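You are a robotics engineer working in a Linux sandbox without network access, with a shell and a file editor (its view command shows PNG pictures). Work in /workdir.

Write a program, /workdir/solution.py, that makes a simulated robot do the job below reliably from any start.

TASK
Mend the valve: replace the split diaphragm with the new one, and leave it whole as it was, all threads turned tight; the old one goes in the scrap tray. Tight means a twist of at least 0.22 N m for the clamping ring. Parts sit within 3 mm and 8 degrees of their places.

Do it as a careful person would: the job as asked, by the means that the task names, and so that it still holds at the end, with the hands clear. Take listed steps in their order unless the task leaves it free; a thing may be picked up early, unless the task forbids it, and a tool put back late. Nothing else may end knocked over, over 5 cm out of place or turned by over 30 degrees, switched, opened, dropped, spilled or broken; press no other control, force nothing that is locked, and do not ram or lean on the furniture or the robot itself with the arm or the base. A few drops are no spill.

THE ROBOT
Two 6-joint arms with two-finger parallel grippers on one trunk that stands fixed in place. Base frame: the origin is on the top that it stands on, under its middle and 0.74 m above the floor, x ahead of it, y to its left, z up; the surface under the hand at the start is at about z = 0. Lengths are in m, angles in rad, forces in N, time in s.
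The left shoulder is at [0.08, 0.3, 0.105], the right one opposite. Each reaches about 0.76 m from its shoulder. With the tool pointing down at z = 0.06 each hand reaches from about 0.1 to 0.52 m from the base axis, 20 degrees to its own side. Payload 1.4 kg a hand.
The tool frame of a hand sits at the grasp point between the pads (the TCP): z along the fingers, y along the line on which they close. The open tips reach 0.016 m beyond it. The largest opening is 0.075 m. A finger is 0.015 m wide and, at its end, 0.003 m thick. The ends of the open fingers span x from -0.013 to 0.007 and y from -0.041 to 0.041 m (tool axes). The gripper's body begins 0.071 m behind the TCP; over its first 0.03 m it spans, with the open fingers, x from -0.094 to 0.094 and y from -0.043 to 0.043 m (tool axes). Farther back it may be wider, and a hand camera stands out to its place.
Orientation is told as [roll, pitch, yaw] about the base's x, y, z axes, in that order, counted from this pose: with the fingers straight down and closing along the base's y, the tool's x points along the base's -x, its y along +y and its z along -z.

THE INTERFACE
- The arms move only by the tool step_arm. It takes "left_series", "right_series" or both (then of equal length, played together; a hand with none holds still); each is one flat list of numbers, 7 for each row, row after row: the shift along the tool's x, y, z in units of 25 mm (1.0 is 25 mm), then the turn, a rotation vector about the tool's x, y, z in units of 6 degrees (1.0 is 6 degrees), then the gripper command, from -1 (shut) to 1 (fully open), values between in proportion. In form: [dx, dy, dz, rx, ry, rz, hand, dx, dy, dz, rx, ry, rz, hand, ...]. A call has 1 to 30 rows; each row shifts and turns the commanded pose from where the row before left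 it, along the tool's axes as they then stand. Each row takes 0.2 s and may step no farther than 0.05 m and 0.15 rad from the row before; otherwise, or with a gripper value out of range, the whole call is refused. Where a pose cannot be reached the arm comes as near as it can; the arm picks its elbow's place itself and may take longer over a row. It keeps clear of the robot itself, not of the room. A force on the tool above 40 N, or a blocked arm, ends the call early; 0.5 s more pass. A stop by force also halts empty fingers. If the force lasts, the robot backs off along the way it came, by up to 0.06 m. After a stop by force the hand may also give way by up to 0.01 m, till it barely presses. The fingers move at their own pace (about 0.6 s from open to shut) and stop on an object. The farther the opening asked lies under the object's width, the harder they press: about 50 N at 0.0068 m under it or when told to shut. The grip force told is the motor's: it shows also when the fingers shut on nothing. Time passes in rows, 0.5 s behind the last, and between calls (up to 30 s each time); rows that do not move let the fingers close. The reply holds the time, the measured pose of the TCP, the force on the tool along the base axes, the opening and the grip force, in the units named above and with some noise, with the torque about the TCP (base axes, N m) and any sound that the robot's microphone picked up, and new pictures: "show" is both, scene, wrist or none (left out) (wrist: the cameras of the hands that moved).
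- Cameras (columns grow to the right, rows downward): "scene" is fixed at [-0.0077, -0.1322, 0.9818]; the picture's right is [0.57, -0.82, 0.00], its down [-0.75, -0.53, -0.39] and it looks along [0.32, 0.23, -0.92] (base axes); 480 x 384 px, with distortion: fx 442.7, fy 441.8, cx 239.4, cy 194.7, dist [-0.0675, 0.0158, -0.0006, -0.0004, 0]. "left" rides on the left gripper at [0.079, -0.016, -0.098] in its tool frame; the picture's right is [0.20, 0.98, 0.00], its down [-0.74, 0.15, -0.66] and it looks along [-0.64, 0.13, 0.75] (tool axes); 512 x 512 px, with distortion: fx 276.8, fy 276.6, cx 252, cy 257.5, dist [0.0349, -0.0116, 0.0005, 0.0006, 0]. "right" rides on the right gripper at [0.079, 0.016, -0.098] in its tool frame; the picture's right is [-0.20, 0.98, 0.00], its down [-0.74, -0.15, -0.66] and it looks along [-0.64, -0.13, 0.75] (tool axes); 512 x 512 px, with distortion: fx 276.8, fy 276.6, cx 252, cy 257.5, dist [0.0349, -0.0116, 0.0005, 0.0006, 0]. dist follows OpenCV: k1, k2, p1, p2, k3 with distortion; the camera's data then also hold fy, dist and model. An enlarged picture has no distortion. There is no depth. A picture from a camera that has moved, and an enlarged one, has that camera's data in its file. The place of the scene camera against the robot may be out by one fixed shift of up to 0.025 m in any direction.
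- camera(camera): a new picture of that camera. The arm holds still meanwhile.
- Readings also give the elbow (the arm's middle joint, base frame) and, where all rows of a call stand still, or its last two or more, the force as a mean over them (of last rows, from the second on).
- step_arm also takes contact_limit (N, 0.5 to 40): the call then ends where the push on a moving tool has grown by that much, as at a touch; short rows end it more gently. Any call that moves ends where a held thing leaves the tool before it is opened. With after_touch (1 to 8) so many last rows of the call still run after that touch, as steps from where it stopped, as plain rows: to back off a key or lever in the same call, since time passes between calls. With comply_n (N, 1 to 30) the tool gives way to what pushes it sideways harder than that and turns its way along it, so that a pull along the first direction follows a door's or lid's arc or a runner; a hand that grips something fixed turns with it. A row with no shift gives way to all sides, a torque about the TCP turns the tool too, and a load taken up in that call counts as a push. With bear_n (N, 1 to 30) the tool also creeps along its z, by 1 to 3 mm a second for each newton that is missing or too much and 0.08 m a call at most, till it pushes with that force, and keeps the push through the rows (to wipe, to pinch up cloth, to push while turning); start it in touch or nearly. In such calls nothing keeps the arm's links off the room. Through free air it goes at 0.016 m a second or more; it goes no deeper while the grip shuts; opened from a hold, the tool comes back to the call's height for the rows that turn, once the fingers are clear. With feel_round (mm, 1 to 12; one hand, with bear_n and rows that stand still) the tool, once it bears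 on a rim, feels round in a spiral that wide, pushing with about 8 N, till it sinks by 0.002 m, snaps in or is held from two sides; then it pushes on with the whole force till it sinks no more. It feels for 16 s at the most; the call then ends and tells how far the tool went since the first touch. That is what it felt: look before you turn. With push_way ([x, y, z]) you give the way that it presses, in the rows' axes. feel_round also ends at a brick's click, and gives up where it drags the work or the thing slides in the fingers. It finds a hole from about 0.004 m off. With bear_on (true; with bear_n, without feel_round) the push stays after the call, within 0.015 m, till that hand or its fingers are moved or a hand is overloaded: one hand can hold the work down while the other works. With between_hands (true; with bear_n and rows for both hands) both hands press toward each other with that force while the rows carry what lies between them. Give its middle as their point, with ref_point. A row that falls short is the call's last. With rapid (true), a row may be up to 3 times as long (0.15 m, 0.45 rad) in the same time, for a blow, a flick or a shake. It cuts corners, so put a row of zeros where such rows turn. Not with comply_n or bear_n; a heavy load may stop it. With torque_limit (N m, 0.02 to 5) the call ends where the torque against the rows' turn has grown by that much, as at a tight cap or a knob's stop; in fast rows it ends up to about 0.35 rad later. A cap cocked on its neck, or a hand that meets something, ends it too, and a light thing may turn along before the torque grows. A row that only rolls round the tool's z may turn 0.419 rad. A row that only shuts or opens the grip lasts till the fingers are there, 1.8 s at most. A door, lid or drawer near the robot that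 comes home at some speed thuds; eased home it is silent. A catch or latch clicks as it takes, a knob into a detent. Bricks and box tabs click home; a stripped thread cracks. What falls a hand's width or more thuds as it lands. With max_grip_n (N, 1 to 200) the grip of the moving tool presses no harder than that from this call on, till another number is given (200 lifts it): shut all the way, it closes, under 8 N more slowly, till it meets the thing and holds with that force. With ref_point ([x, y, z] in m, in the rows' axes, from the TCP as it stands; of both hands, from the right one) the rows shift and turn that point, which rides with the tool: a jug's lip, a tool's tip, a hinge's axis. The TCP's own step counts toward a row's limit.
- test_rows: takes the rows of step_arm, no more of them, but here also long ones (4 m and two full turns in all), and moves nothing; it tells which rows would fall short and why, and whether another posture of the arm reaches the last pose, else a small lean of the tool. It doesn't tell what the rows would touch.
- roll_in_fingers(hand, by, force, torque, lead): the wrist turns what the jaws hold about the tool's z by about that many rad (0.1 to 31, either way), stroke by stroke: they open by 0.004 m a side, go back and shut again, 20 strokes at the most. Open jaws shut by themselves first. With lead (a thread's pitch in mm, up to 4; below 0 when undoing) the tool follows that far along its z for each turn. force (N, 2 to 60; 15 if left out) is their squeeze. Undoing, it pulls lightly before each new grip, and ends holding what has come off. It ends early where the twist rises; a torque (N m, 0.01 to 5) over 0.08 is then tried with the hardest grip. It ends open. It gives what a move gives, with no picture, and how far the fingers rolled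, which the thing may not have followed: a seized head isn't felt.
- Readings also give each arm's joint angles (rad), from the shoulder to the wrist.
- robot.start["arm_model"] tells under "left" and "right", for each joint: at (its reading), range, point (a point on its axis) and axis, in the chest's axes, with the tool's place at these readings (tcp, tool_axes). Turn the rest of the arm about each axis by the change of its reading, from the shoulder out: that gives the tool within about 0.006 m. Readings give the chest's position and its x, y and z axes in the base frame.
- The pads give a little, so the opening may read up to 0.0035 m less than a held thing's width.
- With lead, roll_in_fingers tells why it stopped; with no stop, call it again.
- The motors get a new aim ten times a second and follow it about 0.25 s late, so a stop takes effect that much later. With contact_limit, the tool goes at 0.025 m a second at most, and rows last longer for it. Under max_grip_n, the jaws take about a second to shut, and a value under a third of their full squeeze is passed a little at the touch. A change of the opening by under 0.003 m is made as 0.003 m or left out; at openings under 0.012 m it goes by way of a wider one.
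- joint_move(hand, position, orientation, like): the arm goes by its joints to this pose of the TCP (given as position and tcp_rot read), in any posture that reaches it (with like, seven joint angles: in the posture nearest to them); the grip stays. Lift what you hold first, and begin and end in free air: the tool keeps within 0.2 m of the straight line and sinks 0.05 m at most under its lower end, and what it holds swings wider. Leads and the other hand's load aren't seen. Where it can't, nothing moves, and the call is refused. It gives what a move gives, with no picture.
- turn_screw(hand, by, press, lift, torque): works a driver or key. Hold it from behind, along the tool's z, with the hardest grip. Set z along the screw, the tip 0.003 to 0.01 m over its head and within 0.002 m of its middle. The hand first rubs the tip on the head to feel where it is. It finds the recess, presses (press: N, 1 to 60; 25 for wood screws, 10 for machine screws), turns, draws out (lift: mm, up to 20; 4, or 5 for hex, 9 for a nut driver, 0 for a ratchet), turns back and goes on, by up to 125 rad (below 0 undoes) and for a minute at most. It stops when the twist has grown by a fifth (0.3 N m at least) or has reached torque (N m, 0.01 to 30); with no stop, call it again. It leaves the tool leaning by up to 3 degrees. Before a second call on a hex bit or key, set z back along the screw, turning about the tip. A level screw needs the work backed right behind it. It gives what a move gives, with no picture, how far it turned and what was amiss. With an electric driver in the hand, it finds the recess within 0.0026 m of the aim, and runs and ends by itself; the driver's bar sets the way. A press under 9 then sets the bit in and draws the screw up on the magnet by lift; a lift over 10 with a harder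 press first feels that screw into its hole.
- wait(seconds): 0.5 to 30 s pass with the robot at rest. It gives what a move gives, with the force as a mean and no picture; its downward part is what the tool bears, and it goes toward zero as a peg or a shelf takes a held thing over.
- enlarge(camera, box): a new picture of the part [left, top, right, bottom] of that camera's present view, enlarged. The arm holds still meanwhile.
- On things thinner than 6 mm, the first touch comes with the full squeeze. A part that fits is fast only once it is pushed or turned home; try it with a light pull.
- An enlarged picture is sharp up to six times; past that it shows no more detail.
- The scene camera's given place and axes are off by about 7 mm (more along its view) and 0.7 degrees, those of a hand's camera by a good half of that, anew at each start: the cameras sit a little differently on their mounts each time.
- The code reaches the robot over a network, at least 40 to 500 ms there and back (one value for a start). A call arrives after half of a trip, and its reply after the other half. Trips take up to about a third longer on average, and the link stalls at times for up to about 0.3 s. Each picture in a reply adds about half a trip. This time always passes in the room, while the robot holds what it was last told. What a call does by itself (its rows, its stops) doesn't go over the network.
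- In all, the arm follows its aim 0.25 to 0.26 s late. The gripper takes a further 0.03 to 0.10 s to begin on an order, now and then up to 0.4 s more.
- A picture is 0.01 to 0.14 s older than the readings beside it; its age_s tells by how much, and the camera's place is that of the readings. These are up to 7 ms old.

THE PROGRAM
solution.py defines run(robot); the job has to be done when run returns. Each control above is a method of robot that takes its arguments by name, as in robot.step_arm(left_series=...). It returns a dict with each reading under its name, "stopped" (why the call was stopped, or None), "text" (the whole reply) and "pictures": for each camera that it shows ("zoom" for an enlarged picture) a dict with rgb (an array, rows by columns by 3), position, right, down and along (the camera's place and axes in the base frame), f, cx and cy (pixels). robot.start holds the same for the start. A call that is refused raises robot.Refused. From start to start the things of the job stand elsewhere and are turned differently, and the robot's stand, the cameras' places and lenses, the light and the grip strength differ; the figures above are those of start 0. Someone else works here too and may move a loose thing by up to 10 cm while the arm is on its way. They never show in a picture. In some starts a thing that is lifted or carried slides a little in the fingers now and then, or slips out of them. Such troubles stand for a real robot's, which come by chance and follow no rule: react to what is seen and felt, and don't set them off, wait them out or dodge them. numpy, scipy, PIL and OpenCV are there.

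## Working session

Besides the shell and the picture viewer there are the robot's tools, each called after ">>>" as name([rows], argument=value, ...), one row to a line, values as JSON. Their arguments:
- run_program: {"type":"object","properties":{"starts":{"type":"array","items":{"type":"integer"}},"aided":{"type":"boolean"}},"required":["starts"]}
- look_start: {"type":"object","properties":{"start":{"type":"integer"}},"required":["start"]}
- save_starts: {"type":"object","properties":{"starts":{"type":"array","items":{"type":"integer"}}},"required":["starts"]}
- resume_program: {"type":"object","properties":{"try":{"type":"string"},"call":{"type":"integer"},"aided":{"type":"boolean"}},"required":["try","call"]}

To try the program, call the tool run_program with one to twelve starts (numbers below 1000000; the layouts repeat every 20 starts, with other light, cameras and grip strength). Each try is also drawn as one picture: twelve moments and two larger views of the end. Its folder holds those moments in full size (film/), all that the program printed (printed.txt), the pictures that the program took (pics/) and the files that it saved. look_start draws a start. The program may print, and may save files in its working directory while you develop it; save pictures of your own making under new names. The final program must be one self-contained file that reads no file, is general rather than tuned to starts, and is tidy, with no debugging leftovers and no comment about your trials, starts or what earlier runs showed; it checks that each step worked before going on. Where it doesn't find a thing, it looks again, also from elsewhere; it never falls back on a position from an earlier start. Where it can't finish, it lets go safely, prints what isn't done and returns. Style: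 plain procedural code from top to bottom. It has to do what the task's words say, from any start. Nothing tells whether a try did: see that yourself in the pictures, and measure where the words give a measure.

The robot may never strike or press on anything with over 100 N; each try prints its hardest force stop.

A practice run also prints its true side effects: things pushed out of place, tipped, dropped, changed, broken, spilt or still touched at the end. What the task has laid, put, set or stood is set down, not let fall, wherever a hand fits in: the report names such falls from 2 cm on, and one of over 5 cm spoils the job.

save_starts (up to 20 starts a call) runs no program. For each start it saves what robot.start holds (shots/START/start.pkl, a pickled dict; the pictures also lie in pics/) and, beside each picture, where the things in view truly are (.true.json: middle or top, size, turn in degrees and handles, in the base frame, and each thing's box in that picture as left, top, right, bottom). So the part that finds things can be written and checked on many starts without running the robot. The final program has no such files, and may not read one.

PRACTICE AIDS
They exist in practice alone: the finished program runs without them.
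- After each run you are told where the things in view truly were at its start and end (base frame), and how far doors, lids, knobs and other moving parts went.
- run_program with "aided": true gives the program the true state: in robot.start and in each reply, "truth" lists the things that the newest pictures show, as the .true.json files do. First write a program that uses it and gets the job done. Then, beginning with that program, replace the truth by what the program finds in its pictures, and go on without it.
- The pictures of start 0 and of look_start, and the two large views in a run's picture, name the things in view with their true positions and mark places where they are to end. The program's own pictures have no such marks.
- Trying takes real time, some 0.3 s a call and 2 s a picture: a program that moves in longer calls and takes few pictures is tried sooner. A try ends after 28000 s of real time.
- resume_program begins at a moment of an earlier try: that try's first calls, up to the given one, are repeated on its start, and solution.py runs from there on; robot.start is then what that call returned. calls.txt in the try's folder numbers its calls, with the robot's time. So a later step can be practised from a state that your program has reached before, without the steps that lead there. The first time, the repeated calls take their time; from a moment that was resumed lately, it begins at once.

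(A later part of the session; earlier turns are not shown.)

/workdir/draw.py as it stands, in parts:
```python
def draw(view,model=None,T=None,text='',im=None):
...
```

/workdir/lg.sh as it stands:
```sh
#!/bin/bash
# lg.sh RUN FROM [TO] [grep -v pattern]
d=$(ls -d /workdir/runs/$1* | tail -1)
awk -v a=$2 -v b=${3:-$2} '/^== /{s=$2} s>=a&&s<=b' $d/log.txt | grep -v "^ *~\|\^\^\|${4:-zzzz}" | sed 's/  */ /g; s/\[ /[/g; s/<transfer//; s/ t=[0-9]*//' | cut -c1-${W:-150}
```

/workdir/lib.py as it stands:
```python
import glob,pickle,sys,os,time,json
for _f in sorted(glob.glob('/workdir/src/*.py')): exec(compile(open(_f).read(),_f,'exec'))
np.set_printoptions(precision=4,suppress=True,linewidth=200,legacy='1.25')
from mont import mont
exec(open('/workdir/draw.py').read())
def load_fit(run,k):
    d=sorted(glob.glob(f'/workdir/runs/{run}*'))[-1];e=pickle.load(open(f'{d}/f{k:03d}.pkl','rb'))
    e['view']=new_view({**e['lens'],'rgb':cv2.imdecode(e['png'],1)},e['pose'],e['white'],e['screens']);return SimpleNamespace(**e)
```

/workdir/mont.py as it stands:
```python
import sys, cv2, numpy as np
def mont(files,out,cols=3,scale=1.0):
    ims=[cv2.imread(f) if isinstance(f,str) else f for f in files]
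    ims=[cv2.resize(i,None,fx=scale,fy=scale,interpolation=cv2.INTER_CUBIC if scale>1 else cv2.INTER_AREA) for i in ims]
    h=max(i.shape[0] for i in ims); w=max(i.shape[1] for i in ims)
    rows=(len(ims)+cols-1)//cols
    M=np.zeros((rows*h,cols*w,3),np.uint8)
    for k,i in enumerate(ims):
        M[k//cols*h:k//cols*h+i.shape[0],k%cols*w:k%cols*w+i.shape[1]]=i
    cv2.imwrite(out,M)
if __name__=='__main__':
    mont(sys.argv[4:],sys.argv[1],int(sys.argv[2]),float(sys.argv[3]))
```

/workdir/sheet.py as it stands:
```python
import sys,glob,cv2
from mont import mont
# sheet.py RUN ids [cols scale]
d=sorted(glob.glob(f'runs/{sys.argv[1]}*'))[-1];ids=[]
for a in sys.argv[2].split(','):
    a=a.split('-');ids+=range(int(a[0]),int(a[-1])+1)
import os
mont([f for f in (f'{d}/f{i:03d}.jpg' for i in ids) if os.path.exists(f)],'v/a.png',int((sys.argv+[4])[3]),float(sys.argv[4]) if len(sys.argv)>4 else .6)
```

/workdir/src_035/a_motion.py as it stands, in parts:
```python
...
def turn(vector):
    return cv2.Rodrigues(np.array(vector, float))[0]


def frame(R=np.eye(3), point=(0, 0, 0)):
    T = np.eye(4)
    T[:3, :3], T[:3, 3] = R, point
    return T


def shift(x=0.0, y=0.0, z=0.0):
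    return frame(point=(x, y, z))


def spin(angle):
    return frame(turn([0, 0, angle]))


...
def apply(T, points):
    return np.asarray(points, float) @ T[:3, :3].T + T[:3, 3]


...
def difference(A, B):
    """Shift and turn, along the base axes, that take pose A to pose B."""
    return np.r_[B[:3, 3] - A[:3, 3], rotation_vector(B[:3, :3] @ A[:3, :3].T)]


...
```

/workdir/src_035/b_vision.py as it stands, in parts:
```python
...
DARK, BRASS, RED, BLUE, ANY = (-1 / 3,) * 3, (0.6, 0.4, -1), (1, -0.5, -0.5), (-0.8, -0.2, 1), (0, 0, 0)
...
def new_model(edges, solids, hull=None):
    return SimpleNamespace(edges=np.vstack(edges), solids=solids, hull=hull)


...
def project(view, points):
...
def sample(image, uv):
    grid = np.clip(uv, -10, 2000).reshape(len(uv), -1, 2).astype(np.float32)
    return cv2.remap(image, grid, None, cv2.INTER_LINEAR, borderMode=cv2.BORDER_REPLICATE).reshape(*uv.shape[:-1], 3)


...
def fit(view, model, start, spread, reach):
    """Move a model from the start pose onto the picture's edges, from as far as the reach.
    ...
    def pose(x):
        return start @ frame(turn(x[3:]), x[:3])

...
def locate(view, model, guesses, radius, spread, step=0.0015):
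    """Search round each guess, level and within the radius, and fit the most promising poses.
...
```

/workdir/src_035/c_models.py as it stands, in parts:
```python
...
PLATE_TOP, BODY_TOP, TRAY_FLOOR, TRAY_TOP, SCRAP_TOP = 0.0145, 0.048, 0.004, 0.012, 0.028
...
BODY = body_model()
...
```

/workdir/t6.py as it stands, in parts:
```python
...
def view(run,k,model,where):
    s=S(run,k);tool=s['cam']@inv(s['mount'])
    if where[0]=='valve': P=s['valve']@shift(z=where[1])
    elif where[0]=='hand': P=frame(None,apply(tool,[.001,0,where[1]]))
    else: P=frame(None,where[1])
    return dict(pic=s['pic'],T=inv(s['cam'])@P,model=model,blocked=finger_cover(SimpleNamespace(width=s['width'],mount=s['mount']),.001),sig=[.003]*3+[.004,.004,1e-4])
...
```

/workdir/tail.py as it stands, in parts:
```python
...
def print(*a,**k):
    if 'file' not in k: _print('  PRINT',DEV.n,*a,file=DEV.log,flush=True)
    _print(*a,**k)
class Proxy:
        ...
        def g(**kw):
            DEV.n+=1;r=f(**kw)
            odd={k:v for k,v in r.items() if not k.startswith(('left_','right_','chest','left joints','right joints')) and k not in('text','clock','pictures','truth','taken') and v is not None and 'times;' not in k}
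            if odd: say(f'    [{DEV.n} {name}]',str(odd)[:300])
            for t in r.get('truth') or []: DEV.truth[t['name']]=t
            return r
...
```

```bash
cd /workdir && python sheet.py 035_start9 101,108-114,116 3 0.85
```

```text
(no output)
```

View /workdir/v/a.png

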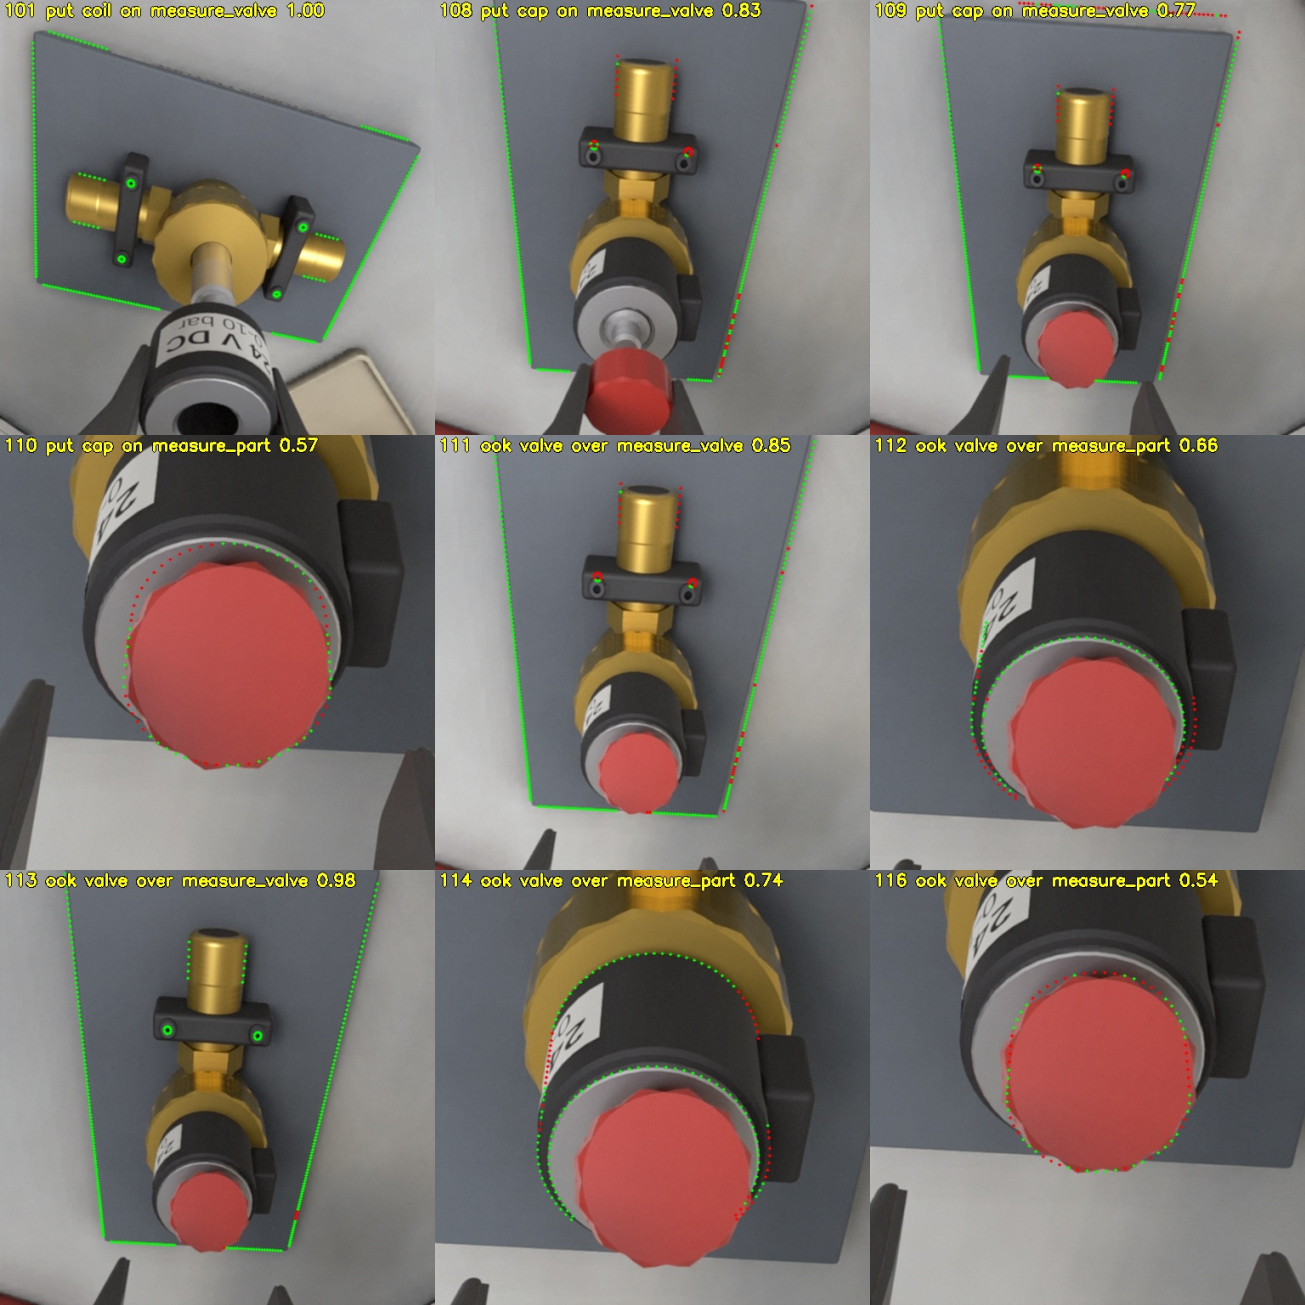

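```bash
cd /workdir && W=160 ./lg.sh 035_start13 16 18 "move \|relax\|set_f" | head -32; echo; grep -c snap runs/03[45]*/log.txt | tr '\n' ' '; echo; grep -h "measure_valve" runs/03[45]*/log.txt | grep -v find_valve | sed 's/.*share=//; s/at=.*off=//; s/[][]//g' | python -c "
import sys,numpy as np
a=np.array([[float(x) for x in l.split()] for l in sys.stdin]);np.set_printoptions(precision=2,suppress=True)
print(len(a),np.percentile(a[:,0],[0,1,5,10,25,50]));g=a[a[:,0]>.95];print(g[:,1:].std(0),np.abs(g[:,1:]).max(0),np.percentile(np.abs(g[:,1:]),99,axis=0))"; grep "measure_valve" runs/03[45]*/log.txt | grep -v find_valve | awk '{split($0,b,"share="); if (b[2]+0<0.9) print}' | sed 's/  */ /g; s/runs.//; s/.log.txt//' | cut -c1-150
```

```text
== 16 put the coil on call 495 real 587
 fit 90 n=498 measure_part<find share=0.83 at=[344. 404.3 4.2] tilt=0.020 off=[0.4 0.9 -0.8 11. -19.9 -0.4]
 fit 91 n=501 measure_part<take share=0.75 at=[343.7 402.9 4. ] tilt=0.035 off=[-0.3 -1.4 -0.2 -11.8 22. 0.5]
 descend take<install [] -0.3 n=505 tip=[345.1 402.7 22.6] F=[0.2, 0.27, 1.02] Tz=0.03 w=55.0 pull=[-3 14 19 -13 8 12]
 fit 92 n=508 measure_held<take share=0.73 at=[342.5 401.9 25.2] tilt=0.025 off=[-0.2 0.3 -2.2 11.8 -27.3 -0.5]
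 fit 93 n=511 measure_held<put_on share=0.74 at=[175.9 75.2 118.6] tilt=0.008 off=[0. -0. -3. -1.4 -0.7 -0. ]
 fit 94 n=512 measure_valve<put_on share=1.00 at=[175.6 73.2 -0.5] tilt=0.007 off=[-0.8 1.4 -0.5 7.5 -0.5 -6. ]
 descend put_on<install [] 1.0 n=527 tip=[176.2 71.2 60. ] F=[-0.1, -0.01, 6.14] Tz=0.0 w=37.4 pull=[1 19 17 -23 7 17]
 fit 95 n=531 measure_valve<check_seated share=1.00 at=[176. 71.2 0.2] tilt=0.000 off=[-0.4 -0.6 0.2 -0.2 0.4 1. ]
 fit 96 n=532 measure_part<check_seated share=0.72 at=[176.4 71.7 59.9] tilt=0.013 off=[-0.1 -0.1 0.9 -11.5 5.3 -0. ]
== 17 put the cap on call 532 real 625
 fit 97 n=535 measure_part<find share=0.88 at=[231.9 404. 4.5] tilt=0.022 off=[0.6 2. -2.1 -14. -45.6 2154.9]
 fit 98 n=538 measure_part<take share=0.96 at=[231.1 402.5 6. ] tilt=0.039 off=[-0.8 -1.5 1.5 15.3 -10.4 -0.2]
 descend take<install [] 0.4 n=544 tip=[231.7 402.5 16.4] F=[-0.33, 0.41, 0.68] Tz=0.0 w=42.9 pull=[2 5 24 -16 8 8]
 fit 99 n=548 measure_held<take share=1.00 at=[233. 402.7 30.9] tilt=0.066 off=[0. 0.4 -2.4 13.6 -23.1 -0.7]
 fit 100 n=551 measure_held<put_on share=0.97 at=[175.6 73. 123.6] tilt=0.019 off=[0. 0. -3. -7.9 -3.3 -0. ]
 fit 101 n=552 measure_valve<put_on share=0.99 at=[174.5 73.4 0.5] tilt=0.007 off=[-2. 1.6 0.5 6.5 2.5 -7. ]
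 descend put_on<install [] 1.6 n=559 tip=[176.6 71. 98.5] F=[0.65, -1.35, 7.08] Tz=0.02 w=24.3 pull=[-1 22 35 -31 9 -1]
 [560 step_arm] {'heard': 'snap'}
 bear put_on<install [12] n=560 tip=[176.9 70.2 97.3] F=[-0.5, 0.42, 13.74] Tz=0.02 w=24.3 pull=[-1 47 40 -76 9 -4]
 fit 102 n=564 measure_valve<check_seated share=1.00 at=[176.4 72. 0.3] tilt=0.001 off=[-0.1 0.2 0.3 0.6 -0.6 1. ]
 fit 103 n=565 measure_part<check_seated share=0.88 at=[176.2 71.5 98. ] tilt=0.001 off=[-0.2 -0.3 1. -0.6 -0.4 -0. ]
== 18 look the valve over call 565 real 654
 fit 104 n=567 measure_valve<check_seated share=0.79 at=[176.2 72.3 3.4] tilt=0.015 off=[-0.3 0.5 3.4 -10.2 -10.8 4.1]
 fit 105 n=568 measure_part<check_seated share=0.77 at=[179.4 67.7 56. ] tilt=0.006 off=[2.9 -4.1 -3. 3. 4.6 -0. ]
 PRINT 568 Trying to look the valve over: it does not sit in its place
 fit 106 n=572 measure_valve<check_seated share=0.81 at=[176.6 72.2 0.1] tilt=0.000 off=[0.2 0.4 0.1 0.1 0. 0.6]
 fit 107 n=573 measure_part<check_seated share=0.78 at=[179.5 67.5 55.9] tilt=0.006 off=[3. -4.3 -3.1 3.2 4.5 -0. ]
 PRINT 573 Trying to look the valve over: it does not sit in its place
 fit 108 n=577 measure_valve<check_seated share=0.80 at=[175.6 71.6 -0.4] tilt=0.001 off=[-0.9 -0.2 -0.4 -0.8 0.3 2. ]
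 fit 109 n=578 measure_part<check_seated share=0.73 at=[179.9 67.6 56.3] tilt=0.004 off=[3.4 -4.2 -2.7 2.8 2.3 -0. ]
 PRINT 578 Trying to look the valve over: it does not sit in its place

runs/034_start2/log.txt:1 runs/034_start3/log.txt:1 runs/034_start4/log.txt:1 runs/034_start5/log.txt:1 runs/035_start10/log.txt:1 runs/035_start11/log.txt:1 runs/035_start12/log.txt:1 runs/035_start13/log.txt:1 runs/035_start14/log.txt:0 runs/035_start15/log.txt:1 runs/035_start16/log.txt:1 runs/035_start18/log.txt:1 runs/035_start6/log.txt:1 runs/035_start7/log.txt:1 runs/035_start8/log.txt:1 runs/035_start9/log.txt:0 
446 [0.76 0.79 0.95 0.97 0.99 1.  ]
[0.83 0.79 0.5  2.33 2.68 2.85] [ 4.1  3.4  4.8 10.7 27.7  8.2] [2.66 2.53 1.   7.81 7.39 7.16]
035_start13: fit 83 n=326 measure_valve<put_on share=0.86 at=[175.4 72.4 4.2] tilt=0.023 off=[ -1.1 0.6 4.2 6.9 -21.5 1.6]
035_start13: fit 104 n=567 measure_valve<check_seated share=0.79 at=[176.2 72.3 3.4] tilt=0.015 off=[ -0.3 0.5 3.4 -10.2 -10.8 4.1]
035_start13: fit 106 n=572 measure_valve<check_seated share=0.81 at=[176.6 72.2 0.1] tilt=0.000 off=[0.2 0.4 0.1 0.1 0. 0.6]
035_start13: fit 108 n=577 measure_valve<check_seated share=0.80 at=[175.6 71.6 -0.4] tilt=0.001 off=[-0.9 -0.2 -0.4 -0.8 0.3 2. ]
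035_start13: fit 110 n=582 measure_valve<check_seated share=0.80 at=[176.5 72.3 0.2] tilt=0.003 off=[ 0. 0.5 0.2 1.4 2.3 -2.3]
035_start13: fit 112 n=587 measure_valve<check_seated share=0.76 at=[177.7 71.8 0.2] tilt=0.002 off=[ 1.2 0. 0.2 -2.1 1.1 4. ]
035_start13: fit 114 n=592 measure_valve<check_seated share=0.78 at=[176.9 71.7 -0.3] tilt=0.003 off=[ 0.4 -0.2 -0.3 0.4 -2.7 1.6]
035_start13: fit 116 n=597 measure_valve<check_seated share=0.80 at=[176.6 72.6 0.2] tilt=0.003 off=[ 0.2 0.8 0.2 2.9 0. -0.7]
035_start13: fit 118 n=602 measure_valve<check_seated share=0.79 at=[176.3 71.6 -0. ] tilt=0.001 off=[-0.1 -0.3 -0. -0.8 -1.1 -0.3]
035_start13: fit 120 n=607 measure_valve<check_seated share=0.80 at=[175.9 71.6 0. ] tilt=0.001 off=[-0.5 -0.2 0. -0.6 -1.1 -0.1]
035_start13: fit 122 n=612 measure_valve<check_seated share=0.80 at=[175.6 71.6 0. ] tilt=0.003 off=[-0.8 -0.2 0. -1.5 3. -1.4]
035_start9: fit 44 n=99 measure_valve<approach_ring share=0.85 at=[237.9 3.9 -0. ] tilt=0.003 off=[-1.4 -0.8 -0. 2.7 -0.6 -3. ]
035_start9: fit 87 n=371 measure_valve<put_on share=0.86 at=[237.9 5.1 4.1] tilt=0.033 off=[ -1.4 0.4 4.1 7.3 -32.4 4.5]
035_start9: fit 108 n=616 measure_valve<put_on share=0.83 at=[234.7 8.3 4.5] tilt=0.014 off=[ -4.7 3.6 4.5 -5.4 -12.5 -1.2]
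035_start9: fit 109 n=629 measure_valve<check_seated share=0.77 at=[239.5 4.9 0.3] tilt=0.005 off=[ 0.2 0.2 0.3 2.6 -3.8 1.8]
035_start9: fit 111 n=632 measure_valve<check_seated share=0.85 at=[240.2 4.6 0.4] tilt=0.005 off=[ 0.9 -0.1 0.4 -4.7 -1.4 2.2]
```

```bash
cd /workdir && cat > /tmp/mv.py <<'E'
from lib import *
import re
cases=[]
for d in sorted(glob.glob('runs/03[45]_*')):
    for l in open(d+'/log.txt'):
        m=re.match(r'  fit (\d+) n=\d+ measure_valve<(\w+) share=([\d.]+)',l)
        if m and (float(m[3])<0.955 or int(m[1])%23==0): cases.append((d[5:],int(m[1]),m[2]))
W=[0.01]*3+[0.05]*3;N=[0.003]*3+[0.008]*3
for r,k,by in cases:
    e=load_fit(r,k);V=e.valve;out=[]
    t=time.time()
    res=[fit(e.view,BODY,V,W,0.004)[:2],fit(e.view,BODY,V,N,0.004)[:2],
         locate(e.view,BODY,[V@shift(z=z) for z in (0,-.004,.004)],0.006,N,0.001),
         locate(e.view,BODY,[V@shift(z=z)@spin(y) for z in (0,-.003,.003,-.006,.006) for y in (0,-.015,.015)],0.008,W,0.001)]
    best=max(res,key=lambda x:x[1])[0]
    if max(x[1] for x in res)-min(x[1] for x in res)>0.03 or e.share<0.9:
      print(r[4:],k,by[:10],f'{e.share:.2f} |',' | '.join(f"{s:.2f} {norm(apply(T,[0,0,.1])-apply(best,[0,0,.1]))*1000:.1f}" for T,s in res),np.round(difference(V,best)*1000,1),f'{time.time()-t:.1f}')
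print(len(cases))
E
./py /tmp/mv.py
```

```text
start2 9 find_valve 0.72 | 0.72 0.0 | 0.71 0.1 | 0.72 0.0 | 0.72 0.0 [-0.2 -0.9  0.2 -4.6 -0.9 -3.7] 0.6
start2 10 find_valve 0.72 | 0.72 0.0 | 0.71 0.1 | 0.72 0.0 | 0.72 0.0 [-0.2 -0.9  0.2 -4.6 -0.9 -3.7] 0.6
start10 9 find_valve 0.86 | 0.86 0.2 | 0.86 0.1 | 0.86 0.0 | 0.86 0.2 [ 1.7  1.6 -1.3  6.7 -3.8  5.8] 0.5
start11 9 find_valve 0.85 | 0.85 0.0 | 0.85 0.1 | 0.85 0.1 | 0.85 0.0 [-0.5 -0.1  1.1  3.8  0.2 -4.2] 0.6
start11 10 find_valve 0.74 | 0.74 2.1 | 0.71 1.4 | 0.83 4.0 | 0.84 0.0 [-0.6  3.5  2.4  8.5  3.6  4.3] 0.5
start11 11 find_valve 0.74 | 0.74 2.1 | 0.71 1.4 | 0.83 4.0 | 0.84 0.0 [-0.6  3.5  2.4  8.5  3.6  4.3] 0.5
start12 8 find_valve 0.78 | 0.78 0.0 | 0.78 0.2 | 0.78 0.2 | 0.78 0.0 [ 1.1 -0.5  0.3  7.  -6.6 -4. ] 0.5
start12 9 find_valve 0.70 | 0.70 4.6 | 0.79 0.1 | 1.00 0.0 | 0.99 0.3 [-2.8  2.1 -1.4  5.4 10.7  3.4] 0.5
start13 8 find_valve 0.90 | 0.90 0.0 | 0.90 0.0 | 0.90 0.0 | 0.90 0.0 [ 0.9 -2.   0.4 -4.2 -1.8 -5.5] 0.5
start13 9 find_valve 0.88 | 0.88 0.1 | 0.88 0.0 | 0.88 0.0 | 0.88 0.1 [ 1.5  1.6 -1.   5.4 -2.6  5.6] 0.5
start13 10 find_valve 0.89 | 0.89 0.0 | 0.89 0.1 | 0.89 0.1 | 0.89 0.0 [ 1.6 -0.4  0.6 -2.4 -5.9 -2. ] 0.6
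start13 83 put_on 0.86 | 0.86 4.2 | 0.83 3.6 | 0.97 0.0 | 0.97 0.1 [-1.7 -0.7  0.4  1.9  1.6 -4.7] 0.5
start13 104 check_seat 0.79 | 0.79 5.6 | 0.80 5.1 | 0.94 0.0 | 0.94 0.1 [ 1.5 -2.4 -0.1 -5.  -1.9  1.4] 0.6
start13 106 check_seat 0.81 | 0.81 5.6 | 0.81 5.6 | 0.93 0.0 | 0.93 0.2 [ 2.  -2.5 -3.6  3.8  6.9 -1.3] 0.6
start13 108 check_seat 0.80 | 0.80 5.7 | 0.80 5.6 | 0.92 0.0 | 0.92 0.2 [ 1.  -3.2 -4.   3.3  9.8 -1.1] 0.6
start13 110 check_seat 0.80 | 0.80 5.9 | 0.80 5.9 | 0.94 0.2 | 0.94 0.0 [ 1.9 -2.5 -3.6  5.4 11.3 -4.9] 0.6
start13 112 check_seat 0.76 | 0.76 5.9 | 0.77 5.9 | 0.94 0.0 | 0.94 0.1 [ 3.2 -3.1 -3.8  2.4  7.7  2.1] 0.6
start13 114 check_seat 0.78 | 0.78 5.6 | 0.78 5.6 | 0.92 0.0 | 0.92 0.1 [ 2.2 -3.1 -4.   4.   5.1 -0.7] 0.6
start13 116 check_seat 0.80 | 0.80 5.7 | 0.81 5.7 | 0.93 0.2 | 0.94 0.0 [ 2.  -2.1 -3.6  7.3  8.2 -2.9] 0.6
start13 118 check_seat 0.79 | 0.79 5.6 | 0.79 5.5 | 0.93 0.0 | 0.93 0.1 [ 1.7 -3.2 -3.7  3.2  6.  -2.3] 0.6
start13 120 check_seat 0.80 | 0.80 5.7 | 0.80 5.7 | 0.92 0.0 | 0.92 0.2 [ 1.3 -3.2 -3.7  3.2  8.2 -3.3] 0.5
start13 122 check_seat 0.80 | 0.80 5.7 | 0.79 5.7 | 0.91 0.0 | 0.91 0.2 [ 1.  -3.2 -3.7  3.  10.3 -3.9] 0.5
start14 9 find_valve 0.63 | 0.63 3.6 | 0.69 4.4 | 0.74 0.1 | 0.75 0.0 [-0.5 -1.1  1.5  0.6 -2.  -7.5] 0.5
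start14 10 find_valve 0.74 | 0.63 3.6 | 0.69 4.4 | 0.74 0.1 | 0.75 0.0 [-0.5 -1.1  1.5  0.6 -2.  -7.5] 0.5
start14 12 find_valve 0.78 | 0.78 2.6 | 0.73 2.6 | 0.99 0.0 | 0.99 0.0 [-0.6 -4.4  1.   2.3  0.3 -5.5] 0.5
start16 9 find_valve 0.70 | 0.70 8.8 | 0.70 8.6 | 0.70 8.6 | 0.73 0.0 [ 0.3  5.8  8.  13.5 -0.4 -8.5] 0.6
start16 10 find_valve 0.72 | 0.70 8.8 | 0.70 8.6 | 0.70 8.6 | 0.73 0.0 [ 0.3  5.8  8.  13.5 -0.4 -8.5] 0.6
start9 10 find_valve 0.66 | 0.66 8.5 | 0.66 8.6 | 0.68 1.7 | 0.72 0.0 [ 0.7  5.6  4.8  5.5 22.7 -0.4] 0.6
start9 11 find_valve 0.77 | 0.66 8.5 | 0.66 8.6 | 0.68 1.7 | 0.72 0.0 [ 0.7  5.6  4.8  5.5 22.7 -0.4] 0.6
start9 44 approach_r 0.85 | 0.85 0.1 | 0.98 0.0 | 0.98 0.0 | 0.98 0.1 [-1.4 -0.8 -0.1  2.7 -1.6 -2. ] 0.6
start9 87 put_on 0.86 | 0.86 4.9 | 0.79 4.0 | 1.00 0.0 | 1.00 0.1 [-2.  -0.6 -0.1  1.7  0.  -0.3] 0.5
start9 108 put_on 0.83 | 0.83 7.1 | 0.78 6.2 | 1.00 0.0 | 1.00 0.1 [-2.8 -0.2  0.3  2.1  2.2 -5.6] 0.5
start9 109 check_seat 0.77 | 0.77 7.3 | 0.76 7.2 | 1.00 0.0 | 0.99 0.2 [ 2.2 -3.8 -4.2  7.6 11.  -2.5] 0.6
start9 111 check_seat 0.85 | 0.85 7.5 | 0.85 7.5 | 0.99 0.0 | 0.99 0.3 [ 3.  -4.1 -4.2  4.5 11.1 -2.3] 0.6
70
```

```bash
cd /workdir && cat > /tmp/mv2.py <<'E'
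from lib import *
W=[0.01]*3+[0.05]*3;ims=[]
for r,k in [('034_start2',9),('035_start11',10),('035_start12',8),('035_start14',9),('035_start16',9),('035_start9',10)]:
    e=load_fit(r,k);V=e.valve
    T,s=locate(e.view,BODY,[V@shift(z=z)@spin(y) for z in (0,-.003,.003,-.006,.006) for y in (0,-.015,.015)],0.008,W,0.001)
    cv2.imwrite(f'/tmp/{r}{k}.png',draw(e.view,BODY,T,f'{r} {k} {s:.2f}'));ims.append(f'/tmp/{r}{k}.png')
mont(ims,'v/a.png',3,0.9)
E
./py /tmp/mv2.py
```

```text
(no output)
```

View /workdir/v/a.png

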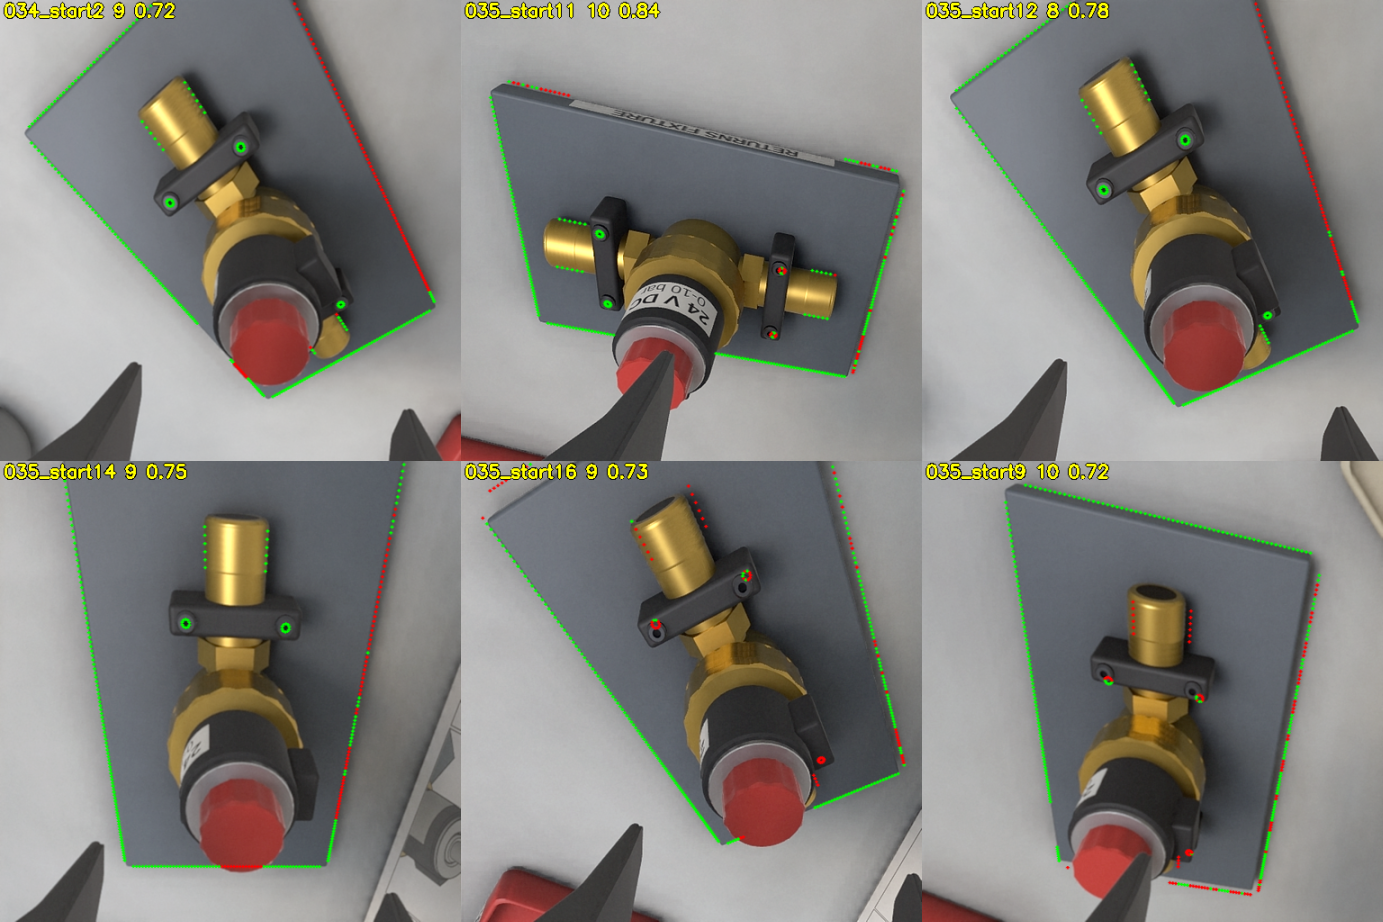

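```bash
cd /workdir && cat > /tmp/mv2.py <<'E'
from lib import *
W=[0.01]*3+[0.05]*3;ims=[]
for r,k in [('034_start2',9),('035_start12',8),('035_start14',9),('035_start9',109),('035_start13',104),('035_start16',9)]:
    e=load_fit(r,k);V=e.valve
    T,s=locate(e.view,BODY,[V@shift(z=z)@spin(y) for z in (0,-.003,.003) for y in (0,-.015,.015)],0.005,[.003]*3+[.01]*3,0.001)
    eye=apply(inv(T),e.view.pose[:3,3]);side=np.sign(eye[1])
    print(r,k,s,'eye',np.round(eye*1000))
    # rectified strip about the long edge, at top height
    x,y=np.meshgrid(np.linspace(-.09,.09,1200),side*np.linspace(.047,.063,160))
    P=apply(T,np.stack([x,y,0*x+PLATE_TOP],-1));im=sample(e.view.image,project(e.view,P))
    im=np.ascontiguousarray((255*np.clip(im*0.66,0,1)**0.8)[...,::-1].astype(np.uint8));im[81,::20]=(0,255,0);im[81,1::20]=(0,255,0);ims.append(im)
cv2.imwrite('v/a.png',np.vstack(ims))
E
./py /tmp/mv2.py
```

```text
034_start2 9 0.7169230769230769 eye [ 77. -46. 238.]
035_start12 8 0.7818181818181819 eye [ 82. -34. 239.]
035_start14 9 0.7474402730375427 eye [ 87.  10. 236.]
035_start9 109 0.9969512195121951 eye [ 97.   3. 237.]
035_start13 104 0.940625 eye [ 91. -27. 250.]
035_start16 9 0.7097902097902098 eye [ 92. -28. 228.]
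```

View /workdir/v/a.png

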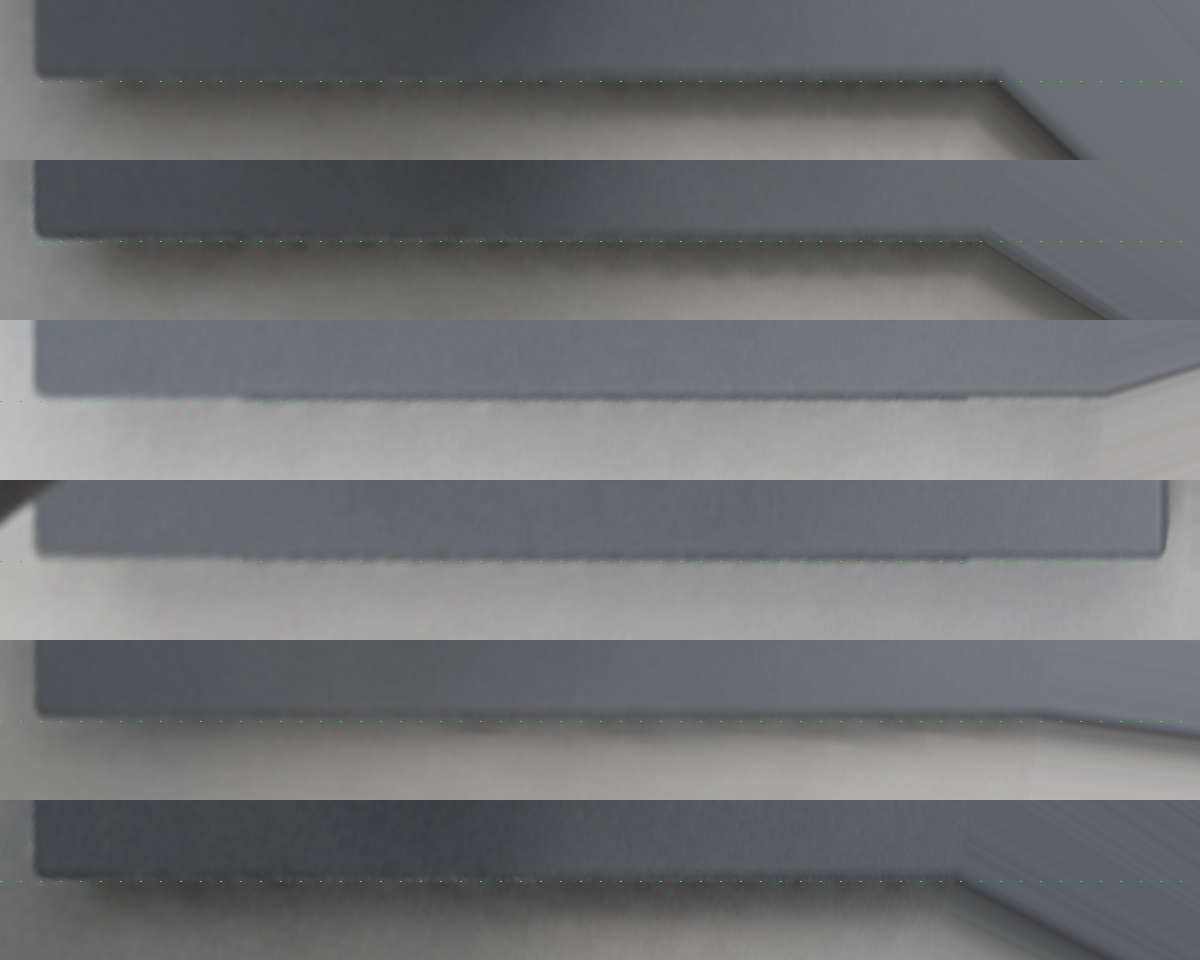

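```bash
cd /workdir && cat > /tmp/mv3.py <<'E'
from lib import *
import re
from multiprocessing import Pool
cases=[]
for d in sorted(glob.glob('runs/03[45]_*')):
    for l in open(d+'/log.txt'):
        m=re.match(r'  fit (\d+) n=\d+ measure_valve<(\w+) share=([\d.]+)',l)
        if m and (float(m[3])<0.955 or int(m[1])%47==0) and not(d.endswith('13') and int(m[1])>106): cases.append((d[5:],int(m[1]),m[2]))
plate=(BODY.edges[:,2]<0.02)
def variant(col,thin):
    E=BODY.edges.copy();E[plate,15:18]=col
    keep=~plate|(np.arange(len(E))%thin==0)
    return new_model([E[keep]],BODY.solids)
VAR={'dark1':variant(DARK,1),'dark3':variant(DARK,3),'slate1':variant((-1.2,-.2,.9),1),'slate3':variant((-1.2,-.2,.9),3),'blue3':variant((-1.7,-.1,1.5),3)}
FEAT=new_model([BODY.edges[~plate]],BODY.solids)
N=[0.003]*3+[0.01]*3
def one(c):
    cv2.setNumThreads(1)
    r,k,by=c;e=load_fit(r,k);V=e.valve
    c=[locate(e.view,m,[V@shift(z=z)@spin(y) for z in (0,-.003,.003,-.006,.006) for y in (0,-.015,.015)],0.008,N,0.001) for m in (VAR['slate3'],VAR['dark3'])]
    ref=max(c,key=lambda x:x[1]+fit(e.view,FEAT,x[0],[1e-5]*6,0.001)[1])[0]
    rng=np.random.default_rng(k);out={}
    for n,m in VAR.items():
        errs=[];sh=[];rng=np.random.default_rng(k)
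        for _ in range(4):
            S=ref@frame(turn(rng.normal(0,.005,3)),rng.normal(0,.002,3))
            T,s=locate(e.view,m,[S@shift(z=z) for z in (0,-.004,.004)],0.006,N,0.001)
            errs.append(norm(apply(T,[0,0,.1])-apply(ref,[0,0,.1]))*1000);sh.append(s)
        out[n]=(errs,sh)
    return r,k,fit(e.view,FEAT,ref,[1e-5]*6,0.001)[1],out
res=Pool(2).map(one,cases)
for n in VAR:
    E=np.array([o[n][0] for *_,o in res]);S=np.array([o[n][1] for *_,o in res])
    print(n,'bad',(E>1.2).sum(),'of',E.size,'median err',np.median(E).round(2),'share good',np.percentile(S[E<1.2],[0,5,25,50]).round(2),'share bad',np.round(np.sort(S[E>1.2])[::-1][:8],2))
print([(r[4:],k,round(f,2)) for r,k,f,o in res if f<0.8])
E
time ./py /tmp/mv3.py
```

```text
dark1 bad 6 of 228 median err 0.17 share good [0.66 0.72 0.9  0.95] share bad [0.76 0.69 0.69 0.65 0.63 0.52]
dark3 bad 0 of 228 median err 0.17 share good [0.68 0.73 0.89 0.95] share bad []
slate1 bad 0 of 228 median err 0.13 share good [0.69 0.82 0.93 0.95] share bad []
slate3 bad 0 of 228 median err 0.15 share good [0.68 0.83 0.92 0.95] share bad []
blue3 bad 0 of 228 median err 0.27 share good [0.86 0.9  0.93 0.95] share bad []
[('start10', 11, 0.68), ('start16', 9, 0.77), ('start16', 10, 0.77), ('start9', 10, 0.72), ('start9', 11, 0.72), ('start9', 13, 0.66)]
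real	0m58.787s
user	1m44.628s
sys	0m1.411s
```

```bash
cd /workdir && for d in runs/03[45]_*; do echo -n "$(basename $d): "; grep -E "descend put_on|snap|bear put_on" $d/log.txt | sed -E 's/.*descend put_on<install \[\] ([-0-9.]+).*/\1/; s/.*bear put_on<install \[([0-9]+)\].*/b\1/; s/.*snap.*/snap/' | tr '\n' ' '; echo -n " | "; grep "measure_part<check_seated" $d/log.txt | sed -E 's/.*share=([0-9.]+).*off=\[ *([-0-9.]+) +([-0-9.]+) +([-0-9.]+).*/\1(\4)/' | head -7| tr '\n' ' '; echo; done; W=170 ./lg.sh 035_start8 17 17 "move \|relax\|set_f\|descend" | head -40
```

```text
034_start2: 0.4 1.5 5.6 1.0 1.3 snap b12  | 0.88(2.1) 0.96(1.9) 0.81(6.6) 0.86(1.9) 0.83(1.6) 0.86(2.2) 0.72(0.7) 
034_start3: 1.2 1.4 5.7 1.1 1.2 snap b12  | 0.87(1.9) 0.97(2.1) 0.78(6.4) 0.77(2.1) 0.72(1.) 0.88(1.7) 0.92(1.1) 
034_start4: 0.8 1.2 5.7 1.4 snap 1.1  | 0.88(2.) 0.97(2.2) 0.75(6.7) 0.75(2.) 0.77(1.4) 0.88(2.1) 0.95(1.2) 
034_start5: 0.5 1.5 6.2 0.7 2.6 b12 snap b16  | 0.91(1.4) 0.98(1.9) 0.80(6.4) 0.75(2.1) 0.81(1.4) 0.86(2.3) 0.90(1.2) 
035_start10: 0.6 1.5 5.8 0.7 snap 0.9  | 0.81(2.5) 0.93(1.8) 0.83(6.7) 0.84(2.2) 0.78(1.2) 0.86(1.4) 0.83(1.2) 
035_start11: 0.4 1.9 6.2 38.5 38.8 1.0 1.9 snap b12  | 0.91(1.3) 0.94(2.1) 0.74(6.3) 0.76(1.7) 0.76(1.) 0.87(2.) 0.99(1.3) 
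035_start12: -0.0 1.8 4.9 1.1 2.3 snap b12  | 0.88(1.2) 0.98(1.6) 0.82(6.) 0.86(1.7) 0.85(1.4) 0.83(1.5) 0.75(0.7) 
035_start13: 0.7 1.5 1.9 1.0 1.6 snap b12  | 0.88(1.6) 0.94(2.1) 0.80(6.3) 0.85(2.1) 0.72(0.9) 0.88(1.) 0.77(-3.) 
035_start14:  | 
035_start15: 0.7 1.8 6.4 1.2 3.0 snap b12  | 0.88(1.1) 0.97(2.) 0.74(6.3) 0.70(2.) 0.74(1.1) 0.90(1.8) 0.88(1.5) 
035_start16: 0.4 1.8 6.2 1.3 2.1 snap b12  | 0.89(1.2) 0.97(2.) 0.82(6.3) 0.86(1.6) 0.80(1.4) 0.86(2.4) 0.77(0.6) 
035_start18: 0.4 1.2 5.8 1.2 snap 1.3  | 0.85(1.) 0.97(1.9) 0.74(6.3) 0.78(1.8) 0.88(1.5) 0.93(1.4) 0.90(1.3) 
035_start6: 1.1 2.0 6.6 1.1 snap 1.0  | 0.87(1.7) 0.96(2.3) 0.76(6.3) 0.77(1.9) 0.74(1.1) 0.94(1.6) 0.85(1.3) 
035_start7: 1.0 1.7 6.2 1.2 snap 1.4  | 0.87(1.6) 0.97(2.) 0.79(6.3) 0.77(1.8) 0.86(1.4) 0.91(1.8) 0.85(1.3) 
035_start8: 0.4 1.7 6.3 1.4 3.5 snap b12  | 0.87(1.1) 0.95(2.2) 0.71(5.1) 0.66(2.) 0.80(1.4) 0.87(2.2) 0.92(1.2) 
035_start9: 1.2 1.6 1.1 1.3 6.6 b12 b16 b20 b25 b30  | 0.87(2.6) 0.96(2.) 0.84(6.8) 0.85(2.2) 0.86(1.4) 0.57(2.) 0.66(-2.) 
== 17 put the cap on call 542 real 662
 fit 114 n=545 measure_part<find share=0.86 at=[416.8 399.2 6.3] tilt=0.041 off=[-0.1 1.6 -1.4 -1. -11.6 -0.2]
 fit 115 n=548 measure_part<take share=0.93 at=[416.9 398.6 6.6] tilt=0.056 off=[0.1 -0.7 0.3 1. -16. -0.1]
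 fit 116 n=555 measure_held<take share=1.00 at=[419.5 398.8 33.1] tilt=0.086 off=[0.1 0.1 -2.9 10.1 -27.9 0.2]
 fit 117 n=559 measure_held<park share=1.00 at=[396.1 393. 70.9] tilt=0.011 off=[0.1 0.1 -3.1 4.7 -8.6 -0. ]
 fit 118 n=569 measure_part<park share=0.91 at=[375.7 388. 7. ] tilt=0.016 off=[-0.5 0. -0.7 5.3 -15.2 0. ]
 fit 119 n=572 measure_part<find share=0.87 at=[376. 389.3 6.3] tilt=0.024 off=[0.4 1.3 -0.7 0.6 -7.7 -0. ]
 fit 120 n=575 measure_part<take share=0.93 at=[376.2 388.3 6.7] tilt=0.044 off=[0.2 -1. 0.4 5.7 -19.3 0. ]
 fit 121 n=581 measure_held<take share=1.00 at=[374.8 388.1 29.8] tilt=0.071 off=[0.1 0.1 -3.5 11.6 -29.5 0.1]
 fit 122 n=585 measure_held<park share=1.00 at=[374. 387.1 69.6] tilt=0.007 off=[0.1 0. -3.1 1.7 -8.7 0. ]
 fit 123 n=595 measure_part<park share=0.90 at=[376.1 388.5 7.1] tilt=0.022 off=[0.1 0. -0.5 23.6 -9.4 -1874. ]
 fit 124 n=598 measure_part<find share=0.86 at=[375.9 389.7 6.3] tilt=0.030 off=[-0.2 1.3 -0.7 1. -7.8 -0. ]
 fit 125 n=601 measure_part<take share=0.93 at=[375.9 390. 6.6] tilt=0.047 off=[-0. 0.3 0.3 8.7 -15.1 0.2]
 fit 126 n=606 measure_held<take share=1.00 at=[375.1 389.7 29.6] tilt=0.069 off=[-0.4 0. -3. 10.9 -18.8 0.3]
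 fit 127 n=610 measure_held<park share=1.00 at=[375.6 387.7 72.7] tilt=0.022 off=[0.2 0.1 -3.2 5.6 -9. -0. ]
 fit 128 n=620 measure_part<park share=0.90 at=[375.1 388. 7. ] tilt=0.022 off=[-0.3 0.7 -0.7 7.2 -20.5 7.2]
 fit 129 n=623 measure_part<find share=0.87 at=[375.5 388.5 6.6] tilt=0.030 off=[0.4 0.5 -0.4 0.4 -8.3 -0.1]
 fit 130 n=626 measure_part<take share=0.93 at=[375. 388.5 6.8] tilt=0.047 off=[-0.4 -0.1 0.2 2.4 -16.8 -0.1]
 fit 131 n=631 measure_held<take share=1.00 at=[373.8 387.7 30. ] tilt=0.070 off=[0.3 0.2 -3.4 13.5 -27.4 0.3]
 fit 132 n=635 measure_held<park share=1.00 at=[375.5 387.7 72.5] tilt=0.022 off=[0.2 0.1 -3.2 7. -12.1 -0.1]
 fit 133 n=645 measure_part<park share=0.93 at=[375.1 387.8 7.1] tilt=0.016 off=[-0.8 0.3 -0.3 5.3 -15.1 -0. ]
 fit 134 n=648 measure_part<find share=0.86 at=[375.1 388.7 6.4] tilt=0.012 off=[-0. 1. -0.8 -5.6 2.8 3. ]
 fit 135 n=651 measure_part<take share=0.94 at=[374.7 389.1 7.1] tilt=0.035 off=[-0.4 0.4 0.7 8.2 -21.9 0.1]
 fit 136 n=658 measure_held<take share=1.00 at=[375. 388.7 29.6] tilt=0.065 off=[0.5 0.2 -3.6 12.5 -34.7 0.2]
 fit 137 n=662 measure_held<park share=1.00 at=[375.9 387.9 70.3] tilt=0.022 off=[0.4 0.2 -3.4 9.7 -19.9 0. ]
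 fit 138 n=672 measure_part<park share=0.91 at=[374.3 388. 7. ] tilt=0.019 off=[-0.6 0.9 -0.3 5.9 -18. 5. ]
 fit 139 n=675 measure_part<find share=0.86 at=[375. 388.2 6.3] tilt=0.028 off=[0.7 0.2 -0.7 0. -9.1 -0.1]
 fit 140 n=678 measure_part<take share=0.94 at=[374.5 388.9 6.5] tilt=0.036 off=[-0.5 0.7 0.2 2.9 -7.6 0. ]
 fit 141 n=683 measure_held<take share=1.00 at=[374.7 389.2 30.4] tilt=0.065 off=[-0.3 0.1 -3. 14.4 -33.6 0.1]
 fit 142 n=687 measure_held<park share=1.00 at=[374.9 387.4 70.1] tilt=0.023 off=[0.2 0.1 -3.2 7.1 -15.7 -0.1]
 fit 143 n=697 measure_part<park share=0.90 at=[373.8 387.9 7. ] tilt=0.018 off=[-0.1 0.6 -0.5 1.9 -17.5 1.2]
 fit 144 n=700 measure_part<find share=0.86 at=[374.1 389.2 6.4] tilt=0.024 off=[0.3 1.3 -0.5 1.3 -6.3 0. ]
 fit 145 n=703 measure_part<take share=0.93 at=[373.8 388.9 6.6] tilt=0.046 off=[-0.3 -0.3 0.2 12.7 -19. 0.2]
 fit 146 n=708 measure_held<take share=1.00 at=[373.4 388.5 29.7] tilt=0.074 off=[0.2 0.2 -3.2 12. -30.6 0. ]
 fit 147 n=712 measure_held<park share=1.00 at=[374.5 387.8 69.4] tilt=0.019 off=[0.2 0.1 -3.2 5.1 -13.7 -0.2]
 fit 148 n=722 measure_part<park share=0.91 at=[375. 388.4 7.1] tilt=0.015 off=[-0.3 -0.4 -0.5 5.7 -14.2 0. ]
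 fit 149 n=725 measure_part<find share=0.88 at=[375.5 389.5 6.4] tilt=0.020 off=[0.5 1.2 -0.7 1.2 -4.8 -0. ]
 fit 150 n=728 measure_part<take share=0.93 at=[374.9 389.7 7. ] tilt=0.038 off=[-0.6 0.1 0.5 9.1 -15.6 0.1]
 fit 151 n=735 measure_held<take share=1.00 at=[374.7 389.5 30.4] tilt=0.065 off=[-0. 0.1 -3.2 13.6 -32.7 -0.1]
 fit 152 n=739 measure_held<park share=1.00 at=[374.7 387.3 68.2] tilt=0.014 off=[0.3 0.1 -3.3 7.2 -14.7 -0.1]
```

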